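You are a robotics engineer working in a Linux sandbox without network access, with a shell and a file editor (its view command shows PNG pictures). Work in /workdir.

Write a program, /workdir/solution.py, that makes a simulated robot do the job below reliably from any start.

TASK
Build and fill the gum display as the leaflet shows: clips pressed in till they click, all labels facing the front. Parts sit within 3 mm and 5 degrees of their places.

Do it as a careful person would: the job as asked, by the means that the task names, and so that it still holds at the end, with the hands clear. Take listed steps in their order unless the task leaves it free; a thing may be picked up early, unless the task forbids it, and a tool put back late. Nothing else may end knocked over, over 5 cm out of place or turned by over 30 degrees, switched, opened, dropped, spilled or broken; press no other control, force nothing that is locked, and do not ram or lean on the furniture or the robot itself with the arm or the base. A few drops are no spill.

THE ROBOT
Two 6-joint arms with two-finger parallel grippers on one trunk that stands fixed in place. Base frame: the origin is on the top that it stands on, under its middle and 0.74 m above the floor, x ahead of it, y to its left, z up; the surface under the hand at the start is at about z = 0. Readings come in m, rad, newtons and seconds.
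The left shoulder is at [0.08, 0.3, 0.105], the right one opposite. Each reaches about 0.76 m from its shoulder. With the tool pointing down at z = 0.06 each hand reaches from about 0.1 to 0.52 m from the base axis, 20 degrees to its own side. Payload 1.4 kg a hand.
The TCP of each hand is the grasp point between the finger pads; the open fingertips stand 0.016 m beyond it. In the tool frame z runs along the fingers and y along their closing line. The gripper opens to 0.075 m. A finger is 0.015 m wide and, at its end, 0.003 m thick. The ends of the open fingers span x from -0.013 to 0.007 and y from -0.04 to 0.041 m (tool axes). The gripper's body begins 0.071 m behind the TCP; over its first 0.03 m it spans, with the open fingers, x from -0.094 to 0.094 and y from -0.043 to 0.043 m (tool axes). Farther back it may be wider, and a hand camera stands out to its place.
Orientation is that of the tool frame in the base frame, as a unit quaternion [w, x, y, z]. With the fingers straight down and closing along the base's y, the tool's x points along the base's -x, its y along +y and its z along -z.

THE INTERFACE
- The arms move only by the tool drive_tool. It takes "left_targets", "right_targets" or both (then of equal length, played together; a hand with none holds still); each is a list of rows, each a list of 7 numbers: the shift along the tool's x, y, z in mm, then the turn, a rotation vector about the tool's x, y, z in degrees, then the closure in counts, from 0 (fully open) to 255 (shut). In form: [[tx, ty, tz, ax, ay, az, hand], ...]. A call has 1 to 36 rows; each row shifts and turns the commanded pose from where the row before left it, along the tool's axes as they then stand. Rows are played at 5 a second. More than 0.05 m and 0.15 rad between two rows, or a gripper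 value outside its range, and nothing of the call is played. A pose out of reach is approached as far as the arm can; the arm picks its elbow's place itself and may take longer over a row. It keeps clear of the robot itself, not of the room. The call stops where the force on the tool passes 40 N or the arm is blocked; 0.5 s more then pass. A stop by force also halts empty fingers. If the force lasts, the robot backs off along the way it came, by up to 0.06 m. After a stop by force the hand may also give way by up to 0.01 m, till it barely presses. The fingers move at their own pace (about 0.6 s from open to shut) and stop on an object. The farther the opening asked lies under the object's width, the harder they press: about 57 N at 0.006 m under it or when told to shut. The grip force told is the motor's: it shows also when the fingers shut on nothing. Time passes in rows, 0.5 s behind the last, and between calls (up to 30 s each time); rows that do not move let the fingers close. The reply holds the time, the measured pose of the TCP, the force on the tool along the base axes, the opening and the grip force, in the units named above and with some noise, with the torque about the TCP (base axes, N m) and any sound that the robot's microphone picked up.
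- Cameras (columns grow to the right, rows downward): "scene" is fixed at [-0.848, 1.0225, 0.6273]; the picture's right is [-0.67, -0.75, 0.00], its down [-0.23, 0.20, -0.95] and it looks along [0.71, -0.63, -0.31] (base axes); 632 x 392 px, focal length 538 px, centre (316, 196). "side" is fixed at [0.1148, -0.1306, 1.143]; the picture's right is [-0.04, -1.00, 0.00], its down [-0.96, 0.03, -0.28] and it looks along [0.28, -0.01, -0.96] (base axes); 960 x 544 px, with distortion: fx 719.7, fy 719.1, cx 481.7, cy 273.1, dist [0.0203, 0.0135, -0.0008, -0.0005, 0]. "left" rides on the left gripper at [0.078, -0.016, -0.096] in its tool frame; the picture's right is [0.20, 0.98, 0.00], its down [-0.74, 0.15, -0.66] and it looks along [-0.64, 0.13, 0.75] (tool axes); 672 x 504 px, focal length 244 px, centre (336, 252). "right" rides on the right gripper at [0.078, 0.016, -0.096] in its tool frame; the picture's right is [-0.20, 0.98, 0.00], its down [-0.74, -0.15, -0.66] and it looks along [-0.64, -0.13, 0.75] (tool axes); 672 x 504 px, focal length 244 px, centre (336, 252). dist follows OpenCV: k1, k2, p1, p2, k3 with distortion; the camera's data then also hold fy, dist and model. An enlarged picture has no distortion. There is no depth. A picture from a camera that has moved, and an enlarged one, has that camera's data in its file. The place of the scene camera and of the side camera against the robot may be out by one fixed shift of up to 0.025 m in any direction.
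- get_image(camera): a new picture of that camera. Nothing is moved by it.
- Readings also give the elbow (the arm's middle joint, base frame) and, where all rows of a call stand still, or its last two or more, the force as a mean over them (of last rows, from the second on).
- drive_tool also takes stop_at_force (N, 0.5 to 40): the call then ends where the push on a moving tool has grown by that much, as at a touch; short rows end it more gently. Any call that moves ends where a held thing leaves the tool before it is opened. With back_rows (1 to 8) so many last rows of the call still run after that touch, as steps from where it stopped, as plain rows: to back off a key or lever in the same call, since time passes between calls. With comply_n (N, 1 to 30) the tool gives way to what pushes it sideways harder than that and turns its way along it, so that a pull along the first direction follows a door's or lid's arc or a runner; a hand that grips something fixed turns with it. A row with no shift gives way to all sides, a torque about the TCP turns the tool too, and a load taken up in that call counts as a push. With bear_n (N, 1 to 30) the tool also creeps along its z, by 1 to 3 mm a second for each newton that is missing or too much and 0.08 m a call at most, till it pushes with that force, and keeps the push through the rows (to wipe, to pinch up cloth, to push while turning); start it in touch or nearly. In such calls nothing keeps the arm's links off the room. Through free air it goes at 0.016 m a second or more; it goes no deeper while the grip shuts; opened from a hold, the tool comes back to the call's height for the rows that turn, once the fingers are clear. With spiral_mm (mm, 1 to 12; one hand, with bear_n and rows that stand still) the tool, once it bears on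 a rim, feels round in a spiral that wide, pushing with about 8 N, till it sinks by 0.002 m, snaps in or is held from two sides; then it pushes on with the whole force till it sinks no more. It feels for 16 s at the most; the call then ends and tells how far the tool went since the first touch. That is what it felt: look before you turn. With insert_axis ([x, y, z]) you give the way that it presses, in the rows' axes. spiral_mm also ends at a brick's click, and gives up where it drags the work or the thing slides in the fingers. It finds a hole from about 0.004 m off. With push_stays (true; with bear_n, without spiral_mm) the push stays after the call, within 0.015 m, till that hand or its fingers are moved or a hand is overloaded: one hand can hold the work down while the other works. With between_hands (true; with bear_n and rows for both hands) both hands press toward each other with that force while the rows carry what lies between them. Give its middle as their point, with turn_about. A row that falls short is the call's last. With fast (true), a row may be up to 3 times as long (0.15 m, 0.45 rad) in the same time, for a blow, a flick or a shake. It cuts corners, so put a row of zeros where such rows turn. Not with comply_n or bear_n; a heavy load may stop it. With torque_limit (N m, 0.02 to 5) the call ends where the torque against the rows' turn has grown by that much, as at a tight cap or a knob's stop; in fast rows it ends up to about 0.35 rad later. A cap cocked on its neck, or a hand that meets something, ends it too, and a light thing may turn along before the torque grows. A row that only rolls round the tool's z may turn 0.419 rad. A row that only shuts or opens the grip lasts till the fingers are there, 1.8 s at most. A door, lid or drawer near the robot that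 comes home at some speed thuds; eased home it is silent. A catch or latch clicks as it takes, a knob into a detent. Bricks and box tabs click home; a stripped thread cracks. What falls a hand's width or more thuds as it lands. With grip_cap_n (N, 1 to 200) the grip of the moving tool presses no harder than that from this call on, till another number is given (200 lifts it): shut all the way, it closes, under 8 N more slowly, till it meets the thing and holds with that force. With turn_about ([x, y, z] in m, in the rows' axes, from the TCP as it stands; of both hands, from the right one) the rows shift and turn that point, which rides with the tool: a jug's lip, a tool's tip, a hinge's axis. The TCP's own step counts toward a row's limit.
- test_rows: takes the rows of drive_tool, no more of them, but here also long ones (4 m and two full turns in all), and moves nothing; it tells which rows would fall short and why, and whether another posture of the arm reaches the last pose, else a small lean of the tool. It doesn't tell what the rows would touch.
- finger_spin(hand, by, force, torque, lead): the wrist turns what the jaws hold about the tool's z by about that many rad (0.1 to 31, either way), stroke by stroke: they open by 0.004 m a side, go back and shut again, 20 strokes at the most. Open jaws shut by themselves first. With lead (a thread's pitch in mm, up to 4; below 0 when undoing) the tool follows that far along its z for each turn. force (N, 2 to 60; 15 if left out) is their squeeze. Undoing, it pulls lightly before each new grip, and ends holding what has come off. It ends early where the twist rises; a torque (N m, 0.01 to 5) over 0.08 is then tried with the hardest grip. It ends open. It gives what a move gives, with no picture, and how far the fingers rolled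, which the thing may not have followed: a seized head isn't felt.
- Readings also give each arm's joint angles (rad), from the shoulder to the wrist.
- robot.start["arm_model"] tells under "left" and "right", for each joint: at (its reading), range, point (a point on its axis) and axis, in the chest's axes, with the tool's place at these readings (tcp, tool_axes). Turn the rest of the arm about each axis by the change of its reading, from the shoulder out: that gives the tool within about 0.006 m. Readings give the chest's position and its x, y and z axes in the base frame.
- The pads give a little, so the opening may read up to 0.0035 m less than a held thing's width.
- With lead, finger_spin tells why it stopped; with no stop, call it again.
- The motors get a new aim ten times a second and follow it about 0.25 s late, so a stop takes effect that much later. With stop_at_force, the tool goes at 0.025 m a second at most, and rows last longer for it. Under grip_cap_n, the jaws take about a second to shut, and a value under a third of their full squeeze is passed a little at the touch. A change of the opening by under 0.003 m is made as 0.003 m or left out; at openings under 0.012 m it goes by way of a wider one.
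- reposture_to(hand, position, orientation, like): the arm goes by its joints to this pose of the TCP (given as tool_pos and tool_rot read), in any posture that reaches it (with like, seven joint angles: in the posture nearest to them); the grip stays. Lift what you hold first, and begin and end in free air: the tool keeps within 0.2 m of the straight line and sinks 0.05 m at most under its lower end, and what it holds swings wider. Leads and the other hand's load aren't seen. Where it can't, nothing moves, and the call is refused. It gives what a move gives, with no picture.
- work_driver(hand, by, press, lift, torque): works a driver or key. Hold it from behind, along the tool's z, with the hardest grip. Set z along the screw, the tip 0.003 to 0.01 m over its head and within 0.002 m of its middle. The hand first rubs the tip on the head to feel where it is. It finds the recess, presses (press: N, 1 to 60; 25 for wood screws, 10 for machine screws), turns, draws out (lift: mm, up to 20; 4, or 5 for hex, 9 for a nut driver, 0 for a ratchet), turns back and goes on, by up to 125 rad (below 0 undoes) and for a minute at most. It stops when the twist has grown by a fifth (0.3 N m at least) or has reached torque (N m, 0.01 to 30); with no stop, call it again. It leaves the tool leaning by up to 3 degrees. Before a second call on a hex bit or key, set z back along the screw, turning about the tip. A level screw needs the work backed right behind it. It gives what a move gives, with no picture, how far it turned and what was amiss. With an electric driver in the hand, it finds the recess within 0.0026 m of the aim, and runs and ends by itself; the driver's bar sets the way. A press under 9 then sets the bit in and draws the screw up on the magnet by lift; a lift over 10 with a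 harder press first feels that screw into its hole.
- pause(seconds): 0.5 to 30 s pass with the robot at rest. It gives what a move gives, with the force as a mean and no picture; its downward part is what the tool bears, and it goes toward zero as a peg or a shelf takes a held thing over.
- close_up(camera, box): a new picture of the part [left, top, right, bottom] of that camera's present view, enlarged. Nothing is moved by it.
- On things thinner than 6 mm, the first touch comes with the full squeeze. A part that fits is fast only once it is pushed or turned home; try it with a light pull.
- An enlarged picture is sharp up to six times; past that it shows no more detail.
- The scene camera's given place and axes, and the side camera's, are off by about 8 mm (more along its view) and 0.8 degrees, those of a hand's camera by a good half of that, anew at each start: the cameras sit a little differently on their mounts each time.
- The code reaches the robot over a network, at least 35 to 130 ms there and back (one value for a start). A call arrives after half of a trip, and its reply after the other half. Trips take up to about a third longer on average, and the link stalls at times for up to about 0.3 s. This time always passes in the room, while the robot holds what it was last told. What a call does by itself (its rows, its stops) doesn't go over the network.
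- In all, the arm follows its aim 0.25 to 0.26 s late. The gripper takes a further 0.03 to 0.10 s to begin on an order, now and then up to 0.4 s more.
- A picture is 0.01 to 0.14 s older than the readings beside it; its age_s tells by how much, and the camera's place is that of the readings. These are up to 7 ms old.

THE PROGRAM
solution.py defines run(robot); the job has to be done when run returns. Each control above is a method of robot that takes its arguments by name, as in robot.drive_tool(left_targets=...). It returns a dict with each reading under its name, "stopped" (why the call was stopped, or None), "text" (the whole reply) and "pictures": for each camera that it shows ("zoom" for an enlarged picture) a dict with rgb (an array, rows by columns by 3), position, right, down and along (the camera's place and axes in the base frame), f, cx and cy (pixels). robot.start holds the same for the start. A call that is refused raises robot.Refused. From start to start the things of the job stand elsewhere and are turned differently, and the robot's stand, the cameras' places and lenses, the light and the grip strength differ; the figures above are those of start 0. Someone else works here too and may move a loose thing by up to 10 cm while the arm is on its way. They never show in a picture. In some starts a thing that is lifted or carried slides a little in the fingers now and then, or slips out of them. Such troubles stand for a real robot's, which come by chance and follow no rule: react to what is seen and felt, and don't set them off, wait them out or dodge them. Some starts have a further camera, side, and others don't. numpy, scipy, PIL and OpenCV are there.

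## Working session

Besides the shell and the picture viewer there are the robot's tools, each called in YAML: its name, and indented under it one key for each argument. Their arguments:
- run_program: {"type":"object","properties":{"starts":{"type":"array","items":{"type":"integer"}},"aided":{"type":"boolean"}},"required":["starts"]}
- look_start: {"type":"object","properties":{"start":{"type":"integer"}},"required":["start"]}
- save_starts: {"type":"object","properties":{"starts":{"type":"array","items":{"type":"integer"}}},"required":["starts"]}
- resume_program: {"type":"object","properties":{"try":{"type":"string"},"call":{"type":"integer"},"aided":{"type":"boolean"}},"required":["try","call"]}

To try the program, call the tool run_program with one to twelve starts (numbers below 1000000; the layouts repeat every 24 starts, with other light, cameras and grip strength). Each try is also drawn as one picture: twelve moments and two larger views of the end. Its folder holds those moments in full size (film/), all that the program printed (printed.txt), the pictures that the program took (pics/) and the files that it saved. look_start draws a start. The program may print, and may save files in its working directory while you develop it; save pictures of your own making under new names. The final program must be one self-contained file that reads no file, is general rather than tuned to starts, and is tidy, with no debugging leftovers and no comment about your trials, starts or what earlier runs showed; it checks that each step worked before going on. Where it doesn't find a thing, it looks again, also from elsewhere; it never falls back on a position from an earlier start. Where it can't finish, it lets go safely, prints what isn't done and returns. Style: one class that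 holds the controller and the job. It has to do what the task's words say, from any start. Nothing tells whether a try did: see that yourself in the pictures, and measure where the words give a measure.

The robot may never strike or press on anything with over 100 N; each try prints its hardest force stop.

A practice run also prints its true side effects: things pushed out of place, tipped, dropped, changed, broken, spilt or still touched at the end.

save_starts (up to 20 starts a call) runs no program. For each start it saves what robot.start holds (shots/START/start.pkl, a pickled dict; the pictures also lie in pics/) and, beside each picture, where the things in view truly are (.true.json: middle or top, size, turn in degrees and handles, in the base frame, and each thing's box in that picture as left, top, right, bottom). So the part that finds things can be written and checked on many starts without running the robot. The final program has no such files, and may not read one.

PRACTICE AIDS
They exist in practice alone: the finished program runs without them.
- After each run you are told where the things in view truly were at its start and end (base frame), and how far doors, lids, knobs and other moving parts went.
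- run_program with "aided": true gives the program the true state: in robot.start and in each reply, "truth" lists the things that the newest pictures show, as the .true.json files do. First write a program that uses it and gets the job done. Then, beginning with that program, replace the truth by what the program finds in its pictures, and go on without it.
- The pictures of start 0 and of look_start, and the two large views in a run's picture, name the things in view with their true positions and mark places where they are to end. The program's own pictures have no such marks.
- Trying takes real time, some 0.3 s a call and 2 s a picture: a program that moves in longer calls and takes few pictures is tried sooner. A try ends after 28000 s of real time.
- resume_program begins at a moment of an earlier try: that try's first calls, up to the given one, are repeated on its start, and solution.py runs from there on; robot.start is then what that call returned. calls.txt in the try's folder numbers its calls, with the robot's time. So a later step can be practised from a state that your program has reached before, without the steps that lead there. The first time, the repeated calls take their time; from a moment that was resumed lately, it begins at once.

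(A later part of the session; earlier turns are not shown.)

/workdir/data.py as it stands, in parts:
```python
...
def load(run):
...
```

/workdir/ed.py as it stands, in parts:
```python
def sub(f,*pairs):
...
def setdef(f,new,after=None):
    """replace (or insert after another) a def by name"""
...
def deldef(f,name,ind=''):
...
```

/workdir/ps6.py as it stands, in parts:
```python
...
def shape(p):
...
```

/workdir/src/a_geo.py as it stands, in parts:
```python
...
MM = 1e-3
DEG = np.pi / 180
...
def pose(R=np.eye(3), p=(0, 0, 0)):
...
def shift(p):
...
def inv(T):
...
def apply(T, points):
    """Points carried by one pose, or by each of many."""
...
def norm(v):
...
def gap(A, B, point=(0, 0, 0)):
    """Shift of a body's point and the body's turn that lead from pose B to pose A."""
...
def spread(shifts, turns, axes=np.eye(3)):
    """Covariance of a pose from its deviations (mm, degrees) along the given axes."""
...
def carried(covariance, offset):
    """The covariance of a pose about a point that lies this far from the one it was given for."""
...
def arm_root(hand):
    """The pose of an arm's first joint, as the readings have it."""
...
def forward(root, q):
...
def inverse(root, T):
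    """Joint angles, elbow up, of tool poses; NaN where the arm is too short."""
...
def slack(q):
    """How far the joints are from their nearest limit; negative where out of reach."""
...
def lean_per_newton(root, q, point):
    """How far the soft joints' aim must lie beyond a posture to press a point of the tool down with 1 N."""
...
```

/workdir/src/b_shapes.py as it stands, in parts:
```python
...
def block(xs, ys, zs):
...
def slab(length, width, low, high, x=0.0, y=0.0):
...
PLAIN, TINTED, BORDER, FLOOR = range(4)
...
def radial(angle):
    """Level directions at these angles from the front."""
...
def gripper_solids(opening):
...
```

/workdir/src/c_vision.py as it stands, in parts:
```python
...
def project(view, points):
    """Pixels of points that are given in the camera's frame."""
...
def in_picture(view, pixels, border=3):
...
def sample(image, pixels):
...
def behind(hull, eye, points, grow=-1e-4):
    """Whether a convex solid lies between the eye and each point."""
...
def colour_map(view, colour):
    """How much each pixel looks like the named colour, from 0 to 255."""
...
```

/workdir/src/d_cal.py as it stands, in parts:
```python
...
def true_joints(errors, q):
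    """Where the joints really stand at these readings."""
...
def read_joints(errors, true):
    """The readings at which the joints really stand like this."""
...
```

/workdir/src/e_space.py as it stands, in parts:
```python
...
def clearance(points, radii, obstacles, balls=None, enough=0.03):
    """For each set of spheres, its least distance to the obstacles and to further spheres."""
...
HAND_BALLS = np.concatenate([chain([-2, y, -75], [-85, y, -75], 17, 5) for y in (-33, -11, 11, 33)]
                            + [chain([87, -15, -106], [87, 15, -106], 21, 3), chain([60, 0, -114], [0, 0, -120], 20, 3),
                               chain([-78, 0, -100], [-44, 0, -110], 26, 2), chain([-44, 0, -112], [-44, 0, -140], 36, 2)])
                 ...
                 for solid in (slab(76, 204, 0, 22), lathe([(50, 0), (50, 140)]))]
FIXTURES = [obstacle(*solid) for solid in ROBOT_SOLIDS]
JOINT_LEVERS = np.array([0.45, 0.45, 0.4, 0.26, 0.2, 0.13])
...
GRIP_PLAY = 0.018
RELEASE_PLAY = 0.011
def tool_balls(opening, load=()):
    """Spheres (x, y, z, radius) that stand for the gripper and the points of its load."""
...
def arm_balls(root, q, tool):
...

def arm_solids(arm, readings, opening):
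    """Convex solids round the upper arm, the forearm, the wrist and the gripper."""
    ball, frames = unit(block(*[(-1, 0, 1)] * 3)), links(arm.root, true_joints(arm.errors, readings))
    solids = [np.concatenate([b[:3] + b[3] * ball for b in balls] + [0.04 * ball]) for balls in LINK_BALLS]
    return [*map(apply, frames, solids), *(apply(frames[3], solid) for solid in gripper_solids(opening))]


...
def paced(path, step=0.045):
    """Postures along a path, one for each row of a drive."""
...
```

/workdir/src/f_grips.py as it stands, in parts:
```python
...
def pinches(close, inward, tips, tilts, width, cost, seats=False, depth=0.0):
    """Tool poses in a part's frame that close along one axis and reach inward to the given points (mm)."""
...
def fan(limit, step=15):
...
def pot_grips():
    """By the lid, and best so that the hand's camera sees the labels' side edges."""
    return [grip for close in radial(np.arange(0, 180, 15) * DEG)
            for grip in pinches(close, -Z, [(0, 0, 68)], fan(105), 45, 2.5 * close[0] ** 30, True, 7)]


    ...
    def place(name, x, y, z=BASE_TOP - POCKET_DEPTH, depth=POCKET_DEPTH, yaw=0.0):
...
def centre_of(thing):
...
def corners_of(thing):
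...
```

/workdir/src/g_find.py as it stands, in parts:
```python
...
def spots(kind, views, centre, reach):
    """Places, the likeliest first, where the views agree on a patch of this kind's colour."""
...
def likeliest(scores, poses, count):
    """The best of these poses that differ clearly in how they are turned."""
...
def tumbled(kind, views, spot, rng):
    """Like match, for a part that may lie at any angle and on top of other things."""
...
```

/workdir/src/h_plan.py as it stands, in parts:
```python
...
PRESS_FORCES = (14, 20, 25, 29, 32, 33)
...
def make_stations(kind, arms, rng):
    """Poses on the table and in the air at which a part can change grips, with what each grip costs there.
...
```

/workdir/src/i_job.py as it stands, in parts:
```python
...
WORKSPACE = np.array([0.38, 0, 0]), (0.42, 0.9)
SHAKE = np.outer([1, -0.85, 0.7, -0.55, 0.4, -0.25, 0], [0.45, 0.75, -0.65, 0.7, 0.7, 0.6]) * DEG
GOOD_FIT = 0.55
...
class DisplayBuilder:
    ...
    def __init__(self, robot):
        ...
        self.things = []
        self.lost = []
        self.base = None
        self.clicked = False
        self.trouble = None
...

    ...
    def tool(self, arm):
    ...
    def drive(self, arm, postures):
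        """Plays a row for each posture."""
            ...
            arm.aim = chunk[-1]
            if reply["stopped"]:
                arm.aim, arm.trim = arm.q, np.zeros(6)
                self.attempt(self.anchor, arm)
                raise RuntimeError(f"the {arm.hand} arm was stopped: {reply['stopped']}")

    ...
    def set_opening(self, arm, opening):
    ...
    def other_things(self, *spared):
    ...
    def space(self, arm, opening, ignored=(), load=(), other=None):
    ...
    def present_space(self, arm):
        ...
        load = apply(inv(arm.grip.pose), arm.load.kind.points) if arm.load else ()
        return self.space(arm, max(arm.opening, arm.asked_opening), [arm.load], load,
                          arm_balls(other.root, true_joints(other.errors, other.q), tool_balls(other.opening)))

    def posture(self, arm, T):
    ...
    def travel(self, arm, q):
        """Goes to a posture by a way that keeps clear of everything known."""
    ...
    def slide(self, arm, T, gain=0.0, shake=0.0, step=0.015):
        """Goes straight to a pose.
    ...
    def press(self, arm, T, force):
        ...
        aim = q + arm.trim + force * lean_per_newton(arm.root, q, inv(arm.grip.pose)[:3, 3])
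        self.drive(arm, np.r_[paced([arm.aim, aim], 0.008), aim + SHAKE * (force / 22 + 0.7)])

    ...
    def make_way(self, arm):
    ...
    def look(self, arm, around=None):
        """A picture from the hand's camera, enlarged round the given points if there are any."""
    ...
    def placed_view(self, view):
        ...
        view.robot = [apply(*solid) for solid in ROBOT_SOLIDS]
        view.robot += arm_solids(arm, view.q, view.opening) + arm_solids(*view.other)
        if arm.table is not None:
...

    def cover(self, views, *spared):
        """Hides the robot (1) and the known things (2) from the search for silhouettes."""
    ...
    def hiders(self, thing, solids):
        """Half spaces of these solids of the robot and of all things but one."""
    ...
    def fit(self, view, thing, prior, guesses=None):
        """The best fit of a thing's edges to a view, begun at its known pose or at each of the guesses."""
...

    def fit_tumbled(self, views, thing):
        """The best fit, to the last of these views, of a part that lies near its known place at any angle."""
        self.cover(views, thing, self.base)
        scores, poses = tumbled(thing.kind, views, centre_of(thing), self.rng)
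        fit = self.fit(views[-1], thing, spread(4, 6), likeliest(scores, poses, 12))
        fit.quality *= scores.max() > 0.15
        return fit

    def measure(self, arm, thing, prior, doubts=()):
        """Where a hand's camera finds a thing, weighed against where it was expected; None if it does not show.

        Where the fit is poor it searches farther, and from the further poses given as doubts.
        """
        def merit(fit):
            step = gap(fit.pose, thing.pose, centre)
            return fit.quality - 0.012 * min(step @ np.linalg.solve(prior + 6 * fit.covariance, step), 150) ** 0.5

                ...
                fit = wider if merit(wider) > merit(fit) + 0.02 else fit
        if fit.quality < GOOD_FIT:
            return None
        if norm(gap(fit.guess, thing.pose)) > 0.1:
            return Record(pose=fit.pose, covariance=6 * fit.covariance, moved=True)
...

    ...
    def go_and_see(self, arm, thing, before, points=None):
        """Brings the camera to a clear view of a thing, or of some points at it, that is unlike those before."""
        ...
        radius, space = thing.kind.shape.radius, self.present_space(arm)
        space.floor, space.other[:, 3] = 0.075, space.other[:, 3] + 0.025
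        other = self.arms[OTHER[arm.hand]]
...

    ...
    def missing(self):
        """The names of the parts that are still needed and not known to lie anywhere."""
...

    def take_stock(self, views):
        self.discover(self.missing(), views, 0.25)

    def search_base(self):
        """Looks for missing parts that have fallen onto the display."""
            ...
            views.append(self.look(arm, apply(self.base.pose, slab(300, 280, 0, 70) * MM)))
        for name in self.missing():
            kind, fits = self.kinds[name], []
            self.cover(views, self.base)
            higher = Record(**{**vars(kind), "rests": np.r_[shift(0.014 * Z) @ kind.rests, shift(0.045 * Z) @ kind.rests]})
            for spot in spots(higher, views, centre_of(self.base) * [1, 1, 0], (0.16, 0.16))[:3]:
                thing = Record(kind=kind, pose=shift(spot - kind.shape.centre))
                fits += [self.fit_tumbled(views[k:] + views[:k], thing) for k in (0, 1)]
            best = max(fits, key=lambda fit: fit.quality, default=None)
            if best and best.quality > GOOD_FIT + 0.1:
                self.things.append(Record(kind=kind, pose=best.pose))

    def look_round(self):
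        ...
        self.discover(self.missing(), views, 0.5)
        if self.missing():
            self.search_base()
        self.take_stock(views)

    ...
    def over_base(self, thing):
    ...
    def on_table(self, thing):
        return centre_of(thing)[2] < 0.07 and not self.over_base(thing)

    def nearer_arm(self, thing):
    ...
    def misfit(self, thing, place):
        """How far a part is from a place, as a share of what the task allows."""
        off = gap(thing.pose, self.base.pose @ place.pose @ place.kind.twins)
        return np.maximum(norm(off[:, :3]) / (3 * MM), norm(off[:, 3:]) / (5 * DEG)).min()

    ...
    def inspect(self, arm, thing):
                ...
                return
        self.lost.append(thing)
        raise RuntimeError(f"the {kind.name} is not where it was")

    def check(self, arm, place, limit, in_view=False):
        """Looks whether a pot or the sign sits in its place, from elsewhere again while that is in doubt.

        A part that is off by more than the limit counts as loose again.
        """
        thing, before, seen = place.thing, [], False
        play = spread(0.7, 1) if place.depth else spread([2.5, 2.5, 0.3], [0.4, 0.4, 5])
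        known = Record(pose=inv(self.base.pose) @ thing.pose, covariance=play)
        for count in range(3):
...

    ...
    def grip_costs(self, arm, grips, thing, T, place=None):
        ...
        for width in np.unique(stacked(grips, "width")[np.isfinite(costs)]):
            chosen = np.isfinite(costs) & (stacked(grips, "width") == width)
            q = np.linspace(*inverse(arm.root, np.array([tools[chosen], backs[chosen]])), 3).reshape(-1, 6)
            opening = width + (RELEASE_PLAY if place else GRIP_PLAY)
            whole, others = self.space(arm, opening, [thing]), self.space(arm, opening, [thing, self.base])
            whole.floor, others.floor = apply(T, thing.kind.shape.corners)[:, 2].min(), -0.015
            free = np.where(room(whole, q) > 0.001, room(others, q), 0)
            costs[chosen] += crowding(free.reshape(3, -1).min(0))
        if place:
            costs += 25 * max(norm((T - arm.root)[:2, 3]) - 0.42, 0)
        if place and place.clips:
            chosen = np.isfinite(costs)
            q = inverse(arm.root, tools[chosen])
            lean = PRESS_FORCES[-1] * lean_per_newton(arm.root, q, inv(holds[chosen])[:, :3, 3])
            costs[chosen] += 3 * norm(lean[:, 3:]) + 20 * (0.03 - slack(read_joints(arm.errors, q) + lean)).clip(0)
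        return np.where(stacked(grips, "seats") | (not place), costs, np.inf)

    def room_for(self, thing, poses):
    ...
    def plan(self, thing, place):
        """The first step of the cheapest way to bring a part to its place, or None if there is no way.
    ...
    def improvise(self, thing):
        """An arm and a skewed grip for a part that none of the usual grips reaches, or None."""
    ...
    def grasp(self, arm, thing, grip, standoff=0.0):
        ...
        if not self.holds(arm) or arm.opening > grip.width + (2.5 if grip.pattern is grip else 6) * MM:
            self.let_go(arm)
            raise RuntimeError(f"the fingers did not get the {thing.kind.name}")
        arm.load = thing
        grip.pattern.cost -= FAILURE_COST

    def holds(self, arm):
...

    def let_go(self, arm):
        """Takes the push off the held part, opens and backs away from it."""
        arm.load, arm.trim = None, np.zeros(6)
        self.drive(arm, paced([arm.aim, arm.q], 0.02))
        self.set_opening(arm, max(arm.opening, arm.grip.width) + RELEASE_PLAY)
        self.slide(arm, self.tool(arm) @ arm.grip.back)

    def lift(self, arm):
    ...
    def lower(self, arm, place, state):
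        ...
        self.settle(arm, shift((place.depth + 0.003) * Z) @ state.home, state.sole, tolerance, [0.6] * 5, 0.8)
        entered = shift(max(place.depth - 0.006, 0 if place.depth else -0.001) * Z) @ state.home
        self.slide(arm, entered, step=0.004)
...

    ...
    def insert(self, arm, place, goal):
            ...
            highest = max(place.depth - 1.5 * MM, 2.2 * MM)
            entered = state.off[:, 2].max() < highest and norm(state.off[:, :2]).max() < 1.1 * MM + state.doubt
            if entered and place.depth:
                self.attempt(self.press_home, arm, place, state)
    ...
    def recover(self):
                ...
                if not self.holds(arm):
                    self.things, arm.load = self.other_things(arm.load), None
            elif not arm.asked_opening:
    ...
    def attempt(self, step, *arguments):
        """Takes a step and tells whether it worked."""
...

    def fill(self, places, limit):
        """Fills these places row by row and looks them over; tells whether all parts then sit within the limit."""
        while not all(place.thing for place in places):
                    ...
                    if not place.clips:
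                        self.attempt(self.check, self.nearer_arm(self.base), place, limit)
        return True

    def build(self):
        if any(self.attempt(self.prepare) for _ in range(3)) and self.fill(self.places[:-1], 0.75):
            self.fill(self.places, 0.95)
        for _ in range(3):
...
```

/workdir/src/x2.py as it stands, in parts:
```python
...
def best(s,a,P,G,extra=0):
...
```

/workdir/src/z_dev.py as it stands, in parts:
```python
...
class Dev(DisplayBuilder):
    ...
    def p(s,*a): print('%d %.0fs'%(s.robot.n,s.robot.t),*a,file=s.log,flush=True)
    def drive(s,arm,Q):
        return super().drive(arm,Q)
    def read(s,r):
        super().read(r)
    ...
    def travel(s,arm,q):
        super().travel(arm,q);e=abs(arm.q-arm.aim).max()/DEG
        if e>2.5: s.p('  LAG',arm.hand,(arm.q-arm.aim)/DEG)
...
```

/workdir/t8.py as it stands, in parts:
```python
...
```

View /tmp/m.png

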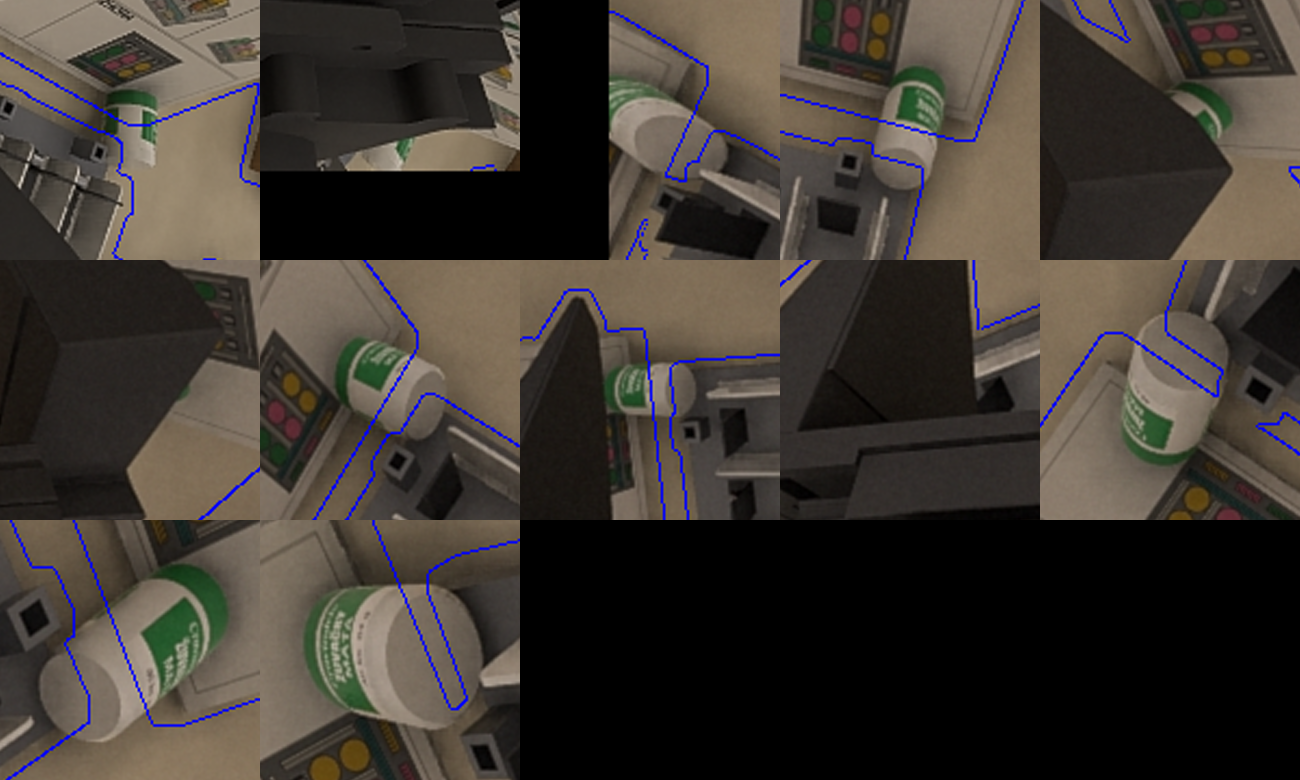

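```bash
cd /workdir && cp -r src old/src_ctx7 && python - <<'E'
from ed import *
sub('e_space','''def arm_solids(arm, readings, opening):
    """Convex solids round the upper arm, the forearm, the wrist and the gripper."""''','''def arm_solids(arm, readings, opening, fittings=CAMERA_SOLIDS):
    """Convex solids round the upper arm, the forearm, the wrist, the gripper and what is fitted to it."""''',
'for solid in gripper_solids(opening))]','for solid in [*gripper_solids(opening), *fittings])]',
'FIXTURES = [','''CAMERA_SOLIDS = [block((70, 106), (-30, 30), (-88, -126)) * MM, block((-15, 80), (-12, 12), (-104, -128)) * MM]
FIXTURES = [''')
sub('f_grips','''    """By the lid, and best so that the hand's camera sees the labels' side edges."""
    return [grip for close in radial(np.arange(0, 180, 15) * DEG)
            for grip in pinches(close, -Z, [(0, 0, 68)], fan(105), 45, 2.5 * close[0] ** 30, True, 7)]
''','''    """By the lid, best so that the camera sees the labels' side edges; by the body, to lift one that has fallen."""
    grips, closes = [], radial(np.arange(0, 180, 15) * DEG)
    for close in closes:
        grips += pinches(close, -Z, [(0, 0, 67)], fan(90), 45, 2.5 * close[0] ** 30, True, 7)
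    for close in closes[::2]:
        grips += pinches(close, -Z, [(0, 0, 28)], range(60, 301, 30), 46, 1.0, False, 7)
    return grips
''')
sub('i_job',
'''            if reply["stopped"]:
''','''            halt = reply["stopped"] or next((reply[key] for key in reply if "out of reach" in key), None)
            if halt:
''','''was stopped: {reply['stopped']}")''','''was stopped: {halt}")''',
'arm_solids(arm, view.q, view.opening) +','arm_solids(arm, view.q, view.opening, ()) +',
'''        return self.space(arm, max(arm.opening, arm.asked_opening), [arm.load], load,
                          arm_balls(other.root, true_joints(other.errors, other.q), tool_balls(other.opening)))
''','''        balls = arm_balls(other.root, true_joints(other.errors, other.q), tool_balls(other.opening))
        return self.space(arm, max(arm.opening, arm.asked_opening), [arm.load], load, balls * [1, 1, 1, 1.2])
''',
'space.other[:, 3] + 0.025','space.other[:, 3] + 0.02',
'''        self.drive(arm, np.r_[paced([arm.aim, aim], 0.008), aim + SHAKE * (force / 22 + 0.7)])''',
'''        ways = self.rng.choice([-1, 1], 3)[[0, 1, 1, 1, 0, 2]]
        self.drive(arm, np.r_[paced([arm.aim, aim], 0.008), aim + ways * SHAKE * (force / 22 + 0.7)])''',
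'''        if fit.quality < GOOD_FIT:
            return None
        if norm(gap(fit.guess''','''        if min(fit.quality, merit(fit) + 0.04) < GOOD_FIT:
            return None
        if norm(gap(fit.guess''',
'''        self.cover(views, thing, self.base)
        scores, poses = tumbled''','''        self.cover(views, thing, *self.unlike(thing.kind))
        scores, poses = tumbled''',
'''        self.lost = []
''','''        self.lost = []
        self.last_seen = None
''',
'''        if self.missing():
            self.search_base()
        self.take_stock(views)''','''        for name in self.missing():
            self.cover(views, *self.unlike(self.kinds[name]))
            for point in [self.last_seen, *spots(self.kinds[name], views, *WORKSPACE)[:2], centre_of(self.base)]:
                if point is not None and name in self.missing():
                    self.attempt(self.search_near, self.kinds[name], point * [1, 1, 0])
        self.take_stock(views)''',
'''        return centre_of(thing)[2] < 0.07 and not self.over_base(thing)''',
'''        heights = apply(thing.kind.rests, thing.kind.shape.centre[None])[..., 2]
        return abs(heights - centre_of(thing)[2]).min() < 5 * MM and not self.over_base(thing)''',
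'''self.base.pose @ place.pose @ place.kind.twins)''','''self.base.pose @ place.pose @ place.kind.twins, place.kind.shape.centre)''',
'''        self.lost.append(thing)
''','''        self.lost, self.last_seen = self.lost + [thing], centre_of(thing)
''',
'''    def check(self, arm, place, limit, in_view=False):''','''    def check(self, arm, place, lenience, in_view=False):''',
'''        A part that is off by more than the limit counts as loose again.
        """
        thing, before, seen = place.thing, [], False
        play = spread(0.7, 1) if place.depth else spread([2.5, 2.5, 0.3], [0.4, 0.4, 5])
''','''        A part that is not well within what the task allows counts as loose again.
        """
        thing, before, seen = place.thing, [], False
        limit = min(0.45 + 0.05 * place.tries + lenience, 0.95)
        play = spread([2.5, 2.5, 0.3], [0.4, 0.4, 5])
        if place.depth:
            play = carried(spread(0.5, [2, 0.5, 0.5]), thing.kind.shape.centre - place.depth / 2 * Z)
''',
'''        if place and place.clips:
            chosen = np.isfinite(costs)
            q = inverse(arm.root, tools[chosen])
            lean = PRESS_FORCES[-1] * lean_per_newton(arm.root, q, inv(holds[chosen])[:, :3, 3])
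            costs[chosen] += 3 * norm(lean[:, 3:]) + 20 * (0.03 - slack(read_joints(arm.errors, q) + lean)).clip(0)
''','''        chosen = np.isfinite(costs)
        aim = read_joints(arm.errors, inverse(arm.root, tools[chosen]))
        if place and place.clips:
            lean = PRESS_FORCES[-1] * lean_per_newton(arm.root, aim, inv(holds[chosen])[:, :3, 3])
            aim = aim + lean
            costs[chosen] += 3 * norm(lean[:, 3:]) + 20 * (0.03 - slack(aim)).clip(0)
        hand = apply(forward(arm_root(arm.hand), aim), HAND_BALLS[:, :3])
        costs[chosen] += 300 * (0.016 - clearance(hand, HAND_BALLS[:, 3], FIXTURES)).clip(0)
''',
'''    def let_go(self, arm):
        """Takes the push off the held part, opens and backs away from it."""
        arm.load, arm.trim = None, np.zeros(6)
        self.drive(arm, paced([arm.aim, arm.q], 0.02))
        self.set_opening(arm, max(arm.opening, arm.grip.width) + RELEASE_PLAY)
        self.slide(arm, self.tool(arm) @ arm.grip.back)
''','''    def let_go(self, arm, pushing=True, rocks=False):
        """Takes the push off the held part, opens, steadies a part that rocks, and backs away from it."""
        arm.load, width = None, max(arm.opening, arm.grip.width)
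        if pushing:
            self.drive(arm, paced([arm.aim, arm.q], 0.02))
        for play in (RELEASE_PLAY, 3 * MM, 3 * MM, GRIP_PLAY) if rocks else (RELEASE_PLAY,):
            self.set_opening(arm, width + play)
        arm.trim = np.zeros(6)
        self.slide(arm, self.tool(arm) @ arm.grip.back)
''',
'''0 if place.depth else -0.001) * Z)''','''0 if place.depth else -0.002) * Z)''',
'''            entered = state.off[:, 2].max() < highest and norm(state.off[:, :2]).max() < 1.1 * MM + state.doubt
''','''            farthest = 1.1 * MM + (state.doubt if place.depth else 0.1 * MM * count)
            entered = state.off[:, 2].max() < highest and norm(state.off[:, :2]).max() < farthest
''',
'''        self.let_go(arm)
        if not place.clips:
            self.check(arm, place, 0.7, thing.kind.is_pot)''','''        self.let_go(arm, not thing.kind.is_pot, thing.kind.name == "sign")
        if not place.clips:
            self.check(arm, place, 0, thing.kind.is_pot)''',
'''                    self.things, arm.load = self.other_things(arm.load), None''','''                    self.things, self.last_seen, arm.load = self.other_things(arm.load), centre_of(arm.load), None''',
'''    def fill(self, places, limit):
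        """Fills these places row by row and looks them over; tells whether all parts then sit within the limit."""''','''    def fill(self, places, lenience):
        """Fills these places row by row and looks them over; tells whether all parts then sit right."""''',
'place, limit)\n        return True','place, lenience)\n        return True',
'self.places[:-1], 0.75)','self.places[:-1], 0.15)','self.fill(self.places, 0.95)','self.fill(self.places, 0.4)',
)
setdef('i_job','''
    def unlike(self, kind):
        """The known things that cannot be mistaken for a part of this kind."""
        return [thing for thing in self.things if thing is self.base or kind.colour not in (thing.kind.colour, "white")]
''',after='cover')
setdef('i_job','''
    def search_near(self, kind, point):
        """Looks round a point from close by for a part that has fallen onto or against other things."""
        region, before, views, fits = Record(kind=self.base.kind, pose=shift(point + 0.03 * Z)), [], [], []
        arm = self.nearer_arm(region)
        self.make_way(arm)
        for _ in range(3):
            self.go_and_see(arm, region, before)
            views.append(self.look(arm, point + slab(300, 300, 0, 70) * MM))
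        self.cover(views, *self.unlike(kind))
        higher = Record(**{**vars(kind), "rests": np.r_[shift(0.01 * Z) @ kind.rests, shift(0.045 * Z) @ kind.rests]})
        for spot in spots(higher, views, point, (0.16, 0.16))[:4]:
            thing = Record(kind=kind, pose=shift(spot - kind.shape.centre))
            fits += [self.fit_tumbled(views[k:] + views[:k], thing) for k in (0, 1)]
        things = [Record(kind=kind, pose=fit.pose) for fit in fits if fit.quality > GOOD_FIT + 0.1]
        merits = [np.median([self.fit(view, thing, spread(3, 2)).quality for view in views]) for thing in things]
        if things and max(merits) > GOOD_FIT + 0.05:
            self.things.append(things[np.argmax(merits)])
''',after='take_stock')
deldef('i_job','search_base','    ')
E
cat >> t8.py <<'E'
D.show=lambda *a:None
W=V[-3:];D.make_way=lambda a:None;D.go_and_see=lambda *a:None
def trial(name,pt):
    it=iter(W);D.look=lambda *a:next(it);n=len(D.things);t=time.time();ft=D.fit_tumbled
    def g(v,th): f=ft(v,th);print('  ',centre_of(th),'%.2f'%f.quality,xyz(f.pose));return f
    D.fit_tumbled=g;D.search_near(D.kinds[name],np.array(pt));D.fit_tumbled=ft;print(name,[(xyz(x.pose),centre_of(x)*1e3) for x in D.things[n:]],time.time()-t)
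trial('mint pot',[.54,-.32,0]);pot=D.things[-1];print(D.on_table(pot))
for nm in('lemon pot','mint ticket','pusher','divider'): trial(nm,[.54,-.32,0])
pot.kind.stations=make_stations(pot.kind,D.arms.values(),D.rng);D.p=print;print(len(pot.kind.grips));D.plan(pot,D.places[11]);r=D.improvise(pot);print(r and gname(r[1]))
E
python t8.py
```

```text
12
   [ 0.62 -0.3   0.04] 0.79 (561,-310,39 y-54 t104)
   [ 0.62 -0.3   0.04] 0.81 (559,-310,40 y94 t104)
   [ 0.58 -0.3   0.07] 0.79 (561,-310,39 y125 t104)
   [ 0.58 -0.3   0.07] 0.80 (560,-311,39 y95 t103)
   [ 0.62 -0.21  0.04] 0.00 (617,-256,63 y-7 t132)
   [ 0.62 -0.21  0.04] 0.00 (644,-277,27 y12 t91)
   [ 0.54 -0.3   0.11] 0.00 (520,-314,123 y18 t126)
   [ 0.54 -0.3   0.11] 0.00 (501,-306,116 y133 t124)
mint pot [('(559,-310,40 y94 t104)', array([ 595.19, -302.06,   31.12]))] 8.519953727722168
False
   [ 0.63 -0.25  0.04] 0.00 (592,-194,48 y34 t99)
   [ 0.63 -0.25  0.04] 0.76 (590,-223,63 y-117 t128)
lemon pot [('(590,-223,63 y-117 t128)', array([ 618.92, -233.17,   40.1 ]))] 2.0136308670043945
   [ 0.63 -0.21  0.05] 0.00 (613,-216,33 y24 t39)
   [ 0.63 -0.21  0.05] 0.00 (613,-216,35 y27 t42)
   [ 0.61 -0.22  0.05] 0.00 (595,-231,54 y-177 t49)
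   [ 0.61 -0.22  0.05] 0.00 (610,-222,36 y-145 t71)
   [ 0.65 -0.2   0.01] 0.91 (615,-209,60 y-164 t115)
   [ 0.65 -0.2   0.01] 0.00 (636,-211,37 y-171 t15)
mint ticket [('(615,-209,60 y-164 t115)', array([ 629.7 , -207.51,   54.23]))] 2.6284472942352295
   [ 0.51 -0.16  0.03] 0.00 (527,-138,-12 y59 t47)
   [ 0.51 -0.16  0.03] 0.77 (511,-151,33 y-161 t137)
   [ 0.54 -0.29  0.03] 0.89 (553,-279,23 y100 t113)
   [ 0.54 -0.29  0.03] 0.00 (531,-299,-5 y78 t24)
   [ 0.61 -0.26  0.03] 0.00 (622,-253,29 y-16 t7)
   [ 0.61 -0.26  0.03] 0.80 (649,-255,38 y97 t95)
   [ 0.63 -0.25  0.01] 0.84 (628,-254,25 y-59 t8)
   [ 0.63 -0.25  0.01] 0.86 (661,-251,29 y98 t96)
pusher [('(661,-251,29 y98 t96)', array([ 632.61, -255.95,   26.69]))] 5.9537646770477295
   [ 0.43 -0.32  0.05] 0.53 (372,-294,60 y108 t76)
   [ 0.43 -0.32  0.05] 0.63 (403,-344,65 y-142 t119)
   [ 0.38 -0.37  0.03] 0.49 (394,-339,45 y-45 t104)
   [ 0.38 -0.37  0.03] 0.59 (401,-340,52 y-153 t129)
   [ 0.7  -0.33  0.05] 0.66 (749,-346,61 y44 t61)
   [ 0.7  -0.33  0.05] 0.77 (721,-323,86 y-103 t125)
   [ 0.41 -0.25  0.05] 0.66 (361,-216,48 y-80 t43)
   [ 0.41 -0.25  0.05] 0.58 (368,-219,38 y108 t49)
divider [('(361,-216,48 y-80 t43)', array([ 374.18, -211.17,   63.02]))] 7.443194150924683
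420
 plan mint pot (559,-310,40 y94 t104) None 0.2s
FETCH mint pot [0.4 0.7 -0.2 7.6 -3.1 -8.6]
tip(-1,-3,33) dir[-0.4 -0.5  0.8] w46
```

```bash
cd /workdir && python - <<'E'
from ed import *
setdef('i_job','''
    def fit_tumbled(self, views, thing):
        """The best fit, to the last of these views, of a part that lies near its known place at any angle.

        Its quality is marked down unless all views show the part's colour there, and the part rests on something.
        """
        self.cover(views, thing, *self.unlike(thing.kind))
        scores, poses = tumbled(thing.kind, views, centre_of(thing), self.rng)
        fit = self.fit(views[-1], thing, spread(4, 6), likeliest(scores, poses, 12))
        found = Record(kind=thing.kind, pose=fit.pose)
        share = np.median([colour_share(found, view, self.hiders(thing, view.robot)) for view in views])
        free = min(self.room_for(thing, fit.pose), corners_of(found)[:, 2].min())
        fit.quality -= max(0.7 - share, 0) + 40 * max(abs(free) - 4 * MM, 0) + (scores.max() < 0.15)
        return fit
''')
setdef('g_find','''
def colour_share(thing, view, hiders):
    """How much of a thing's tinted part has its colour in a view; less where little of it shows."""
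    shape, eye = thing.kind.shape, view.pose[:3, 3]
    rim = shape.edges[shape.edges[:, 24] == TINTED, :3]
    points = apply(thing.pose, (0.75 * rim + 0.25 * rim.mean(0))[::len(rim) // 100 + 1])
    pixels = project(view, apply(inv(view.pose), points))
    shown = in_picture(view, pixels)
    for hull in hiders + [hull @ inv(thing.pose) for hull in shape.hulls[shape.tinted:]]:
        shown &= ~behind(hull, eye, points)
    return sample(colour_map(view, thing.kind.colour), pixels)[shown].sum() / 255 / (shown.sum() + 3)
''',after='likeliest')
sub('i_job','''        things = [Record(kind=kind, pose=fit.pose) for fit in fits if fit.quality > GOOD_FIT + 0.1]
        merits = [np.median([self.fit(view, thing, spread(3, 2)).quality for view in views]) for thing in things]
        if things and max(merits) > GOOD_FIT + 0.05:
            self.things.append(things[np.argmax(merits)])
''','''        best = max(fits, key=lambda fit: fit.quality, default=None)
        if best and best.quality > GOOD_FIT + 0.1:
            self.things.append(Record(kind=kind, pose=best.pose))
''')
sub('z_dev','''    def drive(s,arm,Q):
        return super().drive(arm,Q)
''','''    DROPS={};drng=None
    def drive(s,arm,Q):
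        if s.drng is None: s.drng=np.random.default_rng(int(s.robot.start['pictures']['left']['rgb'].sum())+SALT);s.left=dict(s.DROPS)
        w=arm.load and arm.load.kind.name.split()[-1]
        if w and s.travelling and len(Q)>3 and s.left.get(w,(0,0))[1] and s.drng.random()<s.left[w][0] and not s.over_base(arm.load):
            s.left[w]=s.left[w][0],s.left[w][1]-1;k=s.drng.integers(0,min(len(Q)-1,6))
            if k: super().drive(arm,Q[:k])
            arm.asked_opening=arm.opening+.012;super().drive(arm,Q[k:k+1]);s.p('FORCED DROP',arm.load.kind.name,k,xyz(arm.load.pose));raise RuntimeError('forced drop')
        return super().drive(arm,Q)
    travelling=False
    def search_near(s,kind,point):
        n=len(s.things);super().search_near(kind,point);s.p('SEARCH',kind.name,F(point*1e3),[xyz(t.pose) for t in s.things[n:]])
    def fit_tumbled(s,views,thing):
        f=super().fit_tumbled(views,thing);s.p('   tumbled %.2f'%f.quality,F(apply(f.pose,thing.kind.shape.centre)*1e3));return f
''','''        super().travel(arm,q);e=''','''        s.travelling=True
        try: super().travel(arm,q)
        finally: s.travelling=False
        e=''','U=np.r_','SALT=0\nU=np.r_')
E
python t8.py | cut -c1-110; cat sim.py | head -40
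```

```text
12
   [ 0.62 -0.3   0.04] 0.70 (561,-310,39 y-54 t104)
   [ 0.62 -0.3   0.04] 0.39 (559,-310,40 y94 t104)
   [ 0.58 -0.3   0.07] 0.71 (561,-310,39 y125 t104)
   [ 0.58 -0.3   0.07] 0.55 (560,-311,39 y95 t103)
   [ 0.62 -0.21  0.04] -1.06 (617,-256,63 y-7 t132)
   [ 0.62 -0.21  0.04] -0.57 (644,-277,27 y12 t91)
   [ 0.54 -0.3   0.11] -2.07 (520,-314,123 y18 t126)
   [ 0.54 -0.3   0.11] -1.45 (501,-306,116 y133 t124)
mint pot [('(561,-310,39 y125 t104)', array([ 597.18, -300.74,   29.98]))] 7.319808721542358
False
   [ 0.63 -0.25  0.04] 0.20 (604,-192,42 y34 t98)
   [ 0.63 -0.25  0.04] -0.98 (583,-224,83 y-137 t127)
lemon pot [] 1.8569488525390625
   [ 0.63 -0.21  0.05] -0.37 (618,-213,39 y82 t81)
   [ 0.63 -0.21  0.05] -0.86 (636,-216,42 y-168 t81)
   [ 0.61 -0.22  0.05] -0.64 (607,-221,43 y-165 t118)
   [ 0.61 -0.22  0.05] -0.77 (612,-220,29 y-152 t43)
   [ 0.65 -0.2   0.01] 0.53 (610,-219,41 y166 t100)
   [ 0.65 -0.2   0.01] 0.20 (618,-223,46 y-88 t75)
mint ticket [] 3.484663724899292
   [ 0.51 -0.16  0.03] -0.91 (494,-141,-9 y126 t25)
   [ 0.51 -0.16  0.03] -0.90 (485,-136,-6 y-53 t23)
   [ 0.54 -0.29  0.03] -0.28 (554,-278,26 y104 t120)
   [ 0.54 -0.29  0.03] 0.23 (517,-283,40 y13 t152)
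   [ 0.61 -0.26  0.03] -0.73 (596,-252,29 y101 t103)
   [ 0.61 -0.26  0.03] 0.48 (640,-249,76 y-86 t137)
   [ 0.63 -0.25  0.01] 0.54 (616,-261,31 y-62 t21)
   [ 0.63 -0.25  0.01] 0.74 (627,-256,22 y-80 t16)
pusher [('(627,-256,22 y-80 t16)', array([ 619.47, -255.85,   50.25]))] 5.230256080627441
   [ 0.43 -0.32  0.05] 0.12 (375,-292,56 y88 t66)
   [ 0.43 -0.32  0.05] 0.63 (424,-329,69 y-160 t141)
   [ 0.38 -0.37  0.03] -0.16 (418,-349,-4 y-163 t24)
   [ 0.38 -0.37  0.03] 0.56 (422,-355,11 y-162 t10)
   [ 0.7  -0.33  0.05] -0.57 (737,-333,59 y112 t3)
   [ 0.7  -0.33  0.05] -0.11 (756,-336,96 y128 t112)
   [ 0.41 -0.25  0.05] 0.46 (397,-206,73 y-78 t114)
   [ 0.41 -0.25  0.05] 0.42 (366,-219,42 y105 t49)
divider [] 7.821717977523804
420
 plan mint pot (561,-310,39 y125 t104) None 0.3s
FETCH mint pot [-0.7 0.5 -0.2 1.2 -9.1 1.0]
tip(5,0,30) dir[0.8 0.  0.6] w46
# whole job with perfect perception, on saved worlds
exec(open('/workdir/rp.py').read())
class Sim(Dev):
    def look(s,arm,around=None): return None
    def measure(s,arm,thing,*a): return Record(pose=thing.pose,covariance=spread(.1,.02) if thing.kind.name not in('rail','sign') else spread(1,.2),moved=False)
    def inspect(s,arm,thing): s.make_way(arm);s.go_and_see(arm,thing,[])
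    def check_base(s): pass
    def read(s,r):
        super().read(r)
        for a in s.arms.values():
            if not a.asked_opening: a.opening=a.w
    def grasp(s,arm,thing,grip,*a): arm.w=grip.width;s.acts+=arm.hand[0].upper();super().grasp(arm,thing,grip,*a)
    def set_down(s,*a): s.acts+='_';super().set_down(*a)
    def press(s,arm,T,force): s.slide(arm,T);s.clicked=force>10
    def attempt(s,f,*a):
        r=super().attempt(f,*a)
        if not r: s.acts+='?'+f.__name__[:4]
        return r
def world(st):
    w='/workdir/worlds/%d'%st;os.makedirs(w+'/sim',exist_ok=True);os.chdir(w+'/sim')
    D=Sim(Mock(None,st%24));arms,G,B=pickle.load(open(w+'/sight.pkl','rb'));D.acts=''
    for h,a in arms.items(): vars(D.arms[h]).update(vars(a),lens=Record(focal=244,centre=np.array([336,252])))
    for n in ('survey','learn_cameras','find_base','find_fixtures','take_stock'): setattr(D,n,lambda *a:None)
    D.prepare();D.things=[Record(kind=D.kinds[n],pose=T) for n,T in pickle.load(open(w+'/stock0.pkl','rb'))];D.base=D.things[0]
    for t in truth(st%24):
        if 'pot' in t['name']: x=min(D.things,key=lambda x:norm(centre_of(x)-t['centre']));x.pose=turn(2,t['yaw']*DEG,x.pose[:3,3])
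    return D
for st in map(int,sys.argv[1:] if __name__=='__main__' else []):
    t0=time.time();D=world(st);D.prepare=lambda:None;print_=print;print=lambda *a,**k:k.get('file') and print_(*a,**k);D.build();print=print_;D.log.close();print(st,'%.0fs cpu %.0f'%(D.robot.t,time.time()-t0),'OK' if all(p.thing for p in D.places) else 'FAIL',end=' ',flush=True);os.system('python /workdir/sm.py .')
```

```bash
cd /workdir && ls && wc -l src/*.py && cat mk.sh
```

```text
arms.pkl
ba.py
basefit.pkl
basefit.py
cal.pkl
cases_base.pkl
cases_divider.pkl
cases_pot.pkl
cases_pot2.pkl
cases_pusher.pkl
cases_rail.pkl
cases_sign.pkl
cases_ticket.pkl
ck.py
data.py
dump.py
dv.py
ed.py
found.pkl
fr.py
grect.py
kin0.py
kinfit.py
lg.sh
map.py
mk.sh
mont.py
old
pb.py
pics
ps.py
ps2.py
ps3.py
ps4.py
ps5.py
ps6.py
rect.py
rp.py
runs
shots
sim.py
sm.py
solution.py
src
start0
t1.py
t10.py
t11.py
t12.py
t2.py
t3.py
t4.py
t5.py
t6.py
t7.py
t8.py
t9.py
t_mount.py
tab.py
tl.py
tr.py
tune.py
v
worlds
   210 src/a_geo.py
   209 src/b_shapes.py
   272 src/c_vision.py
    76 src/d_cal.py
    29 src/dev.py
    40 src/e1.py
    18 src/e2.py
    18 src/e3.py
   194 src/e_space.py
   159 src/f_grips.py
   116 src/g_find.py
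    74 src/h_plan.py
   979 src/i_job.py
    47 src/kin.py
     2 src/r_all.py
     2 src/r_survey.py
    25 src/vis0.py
     9 src/x1.py
    53 src/x2.py
    23 src/x3.py
    36 src/x4.py
    86 src/x_exp.py
   136 src/z_dev.py
  2813 total
cat src/a_geo.py src/b_shapes.py src/c_vision.py src/g_find.py src/d_cal.py src/e_space.py src/f_grips.py src/h_plan.py src/i_job.py "$@" > ${OUT:-solution.py}
```

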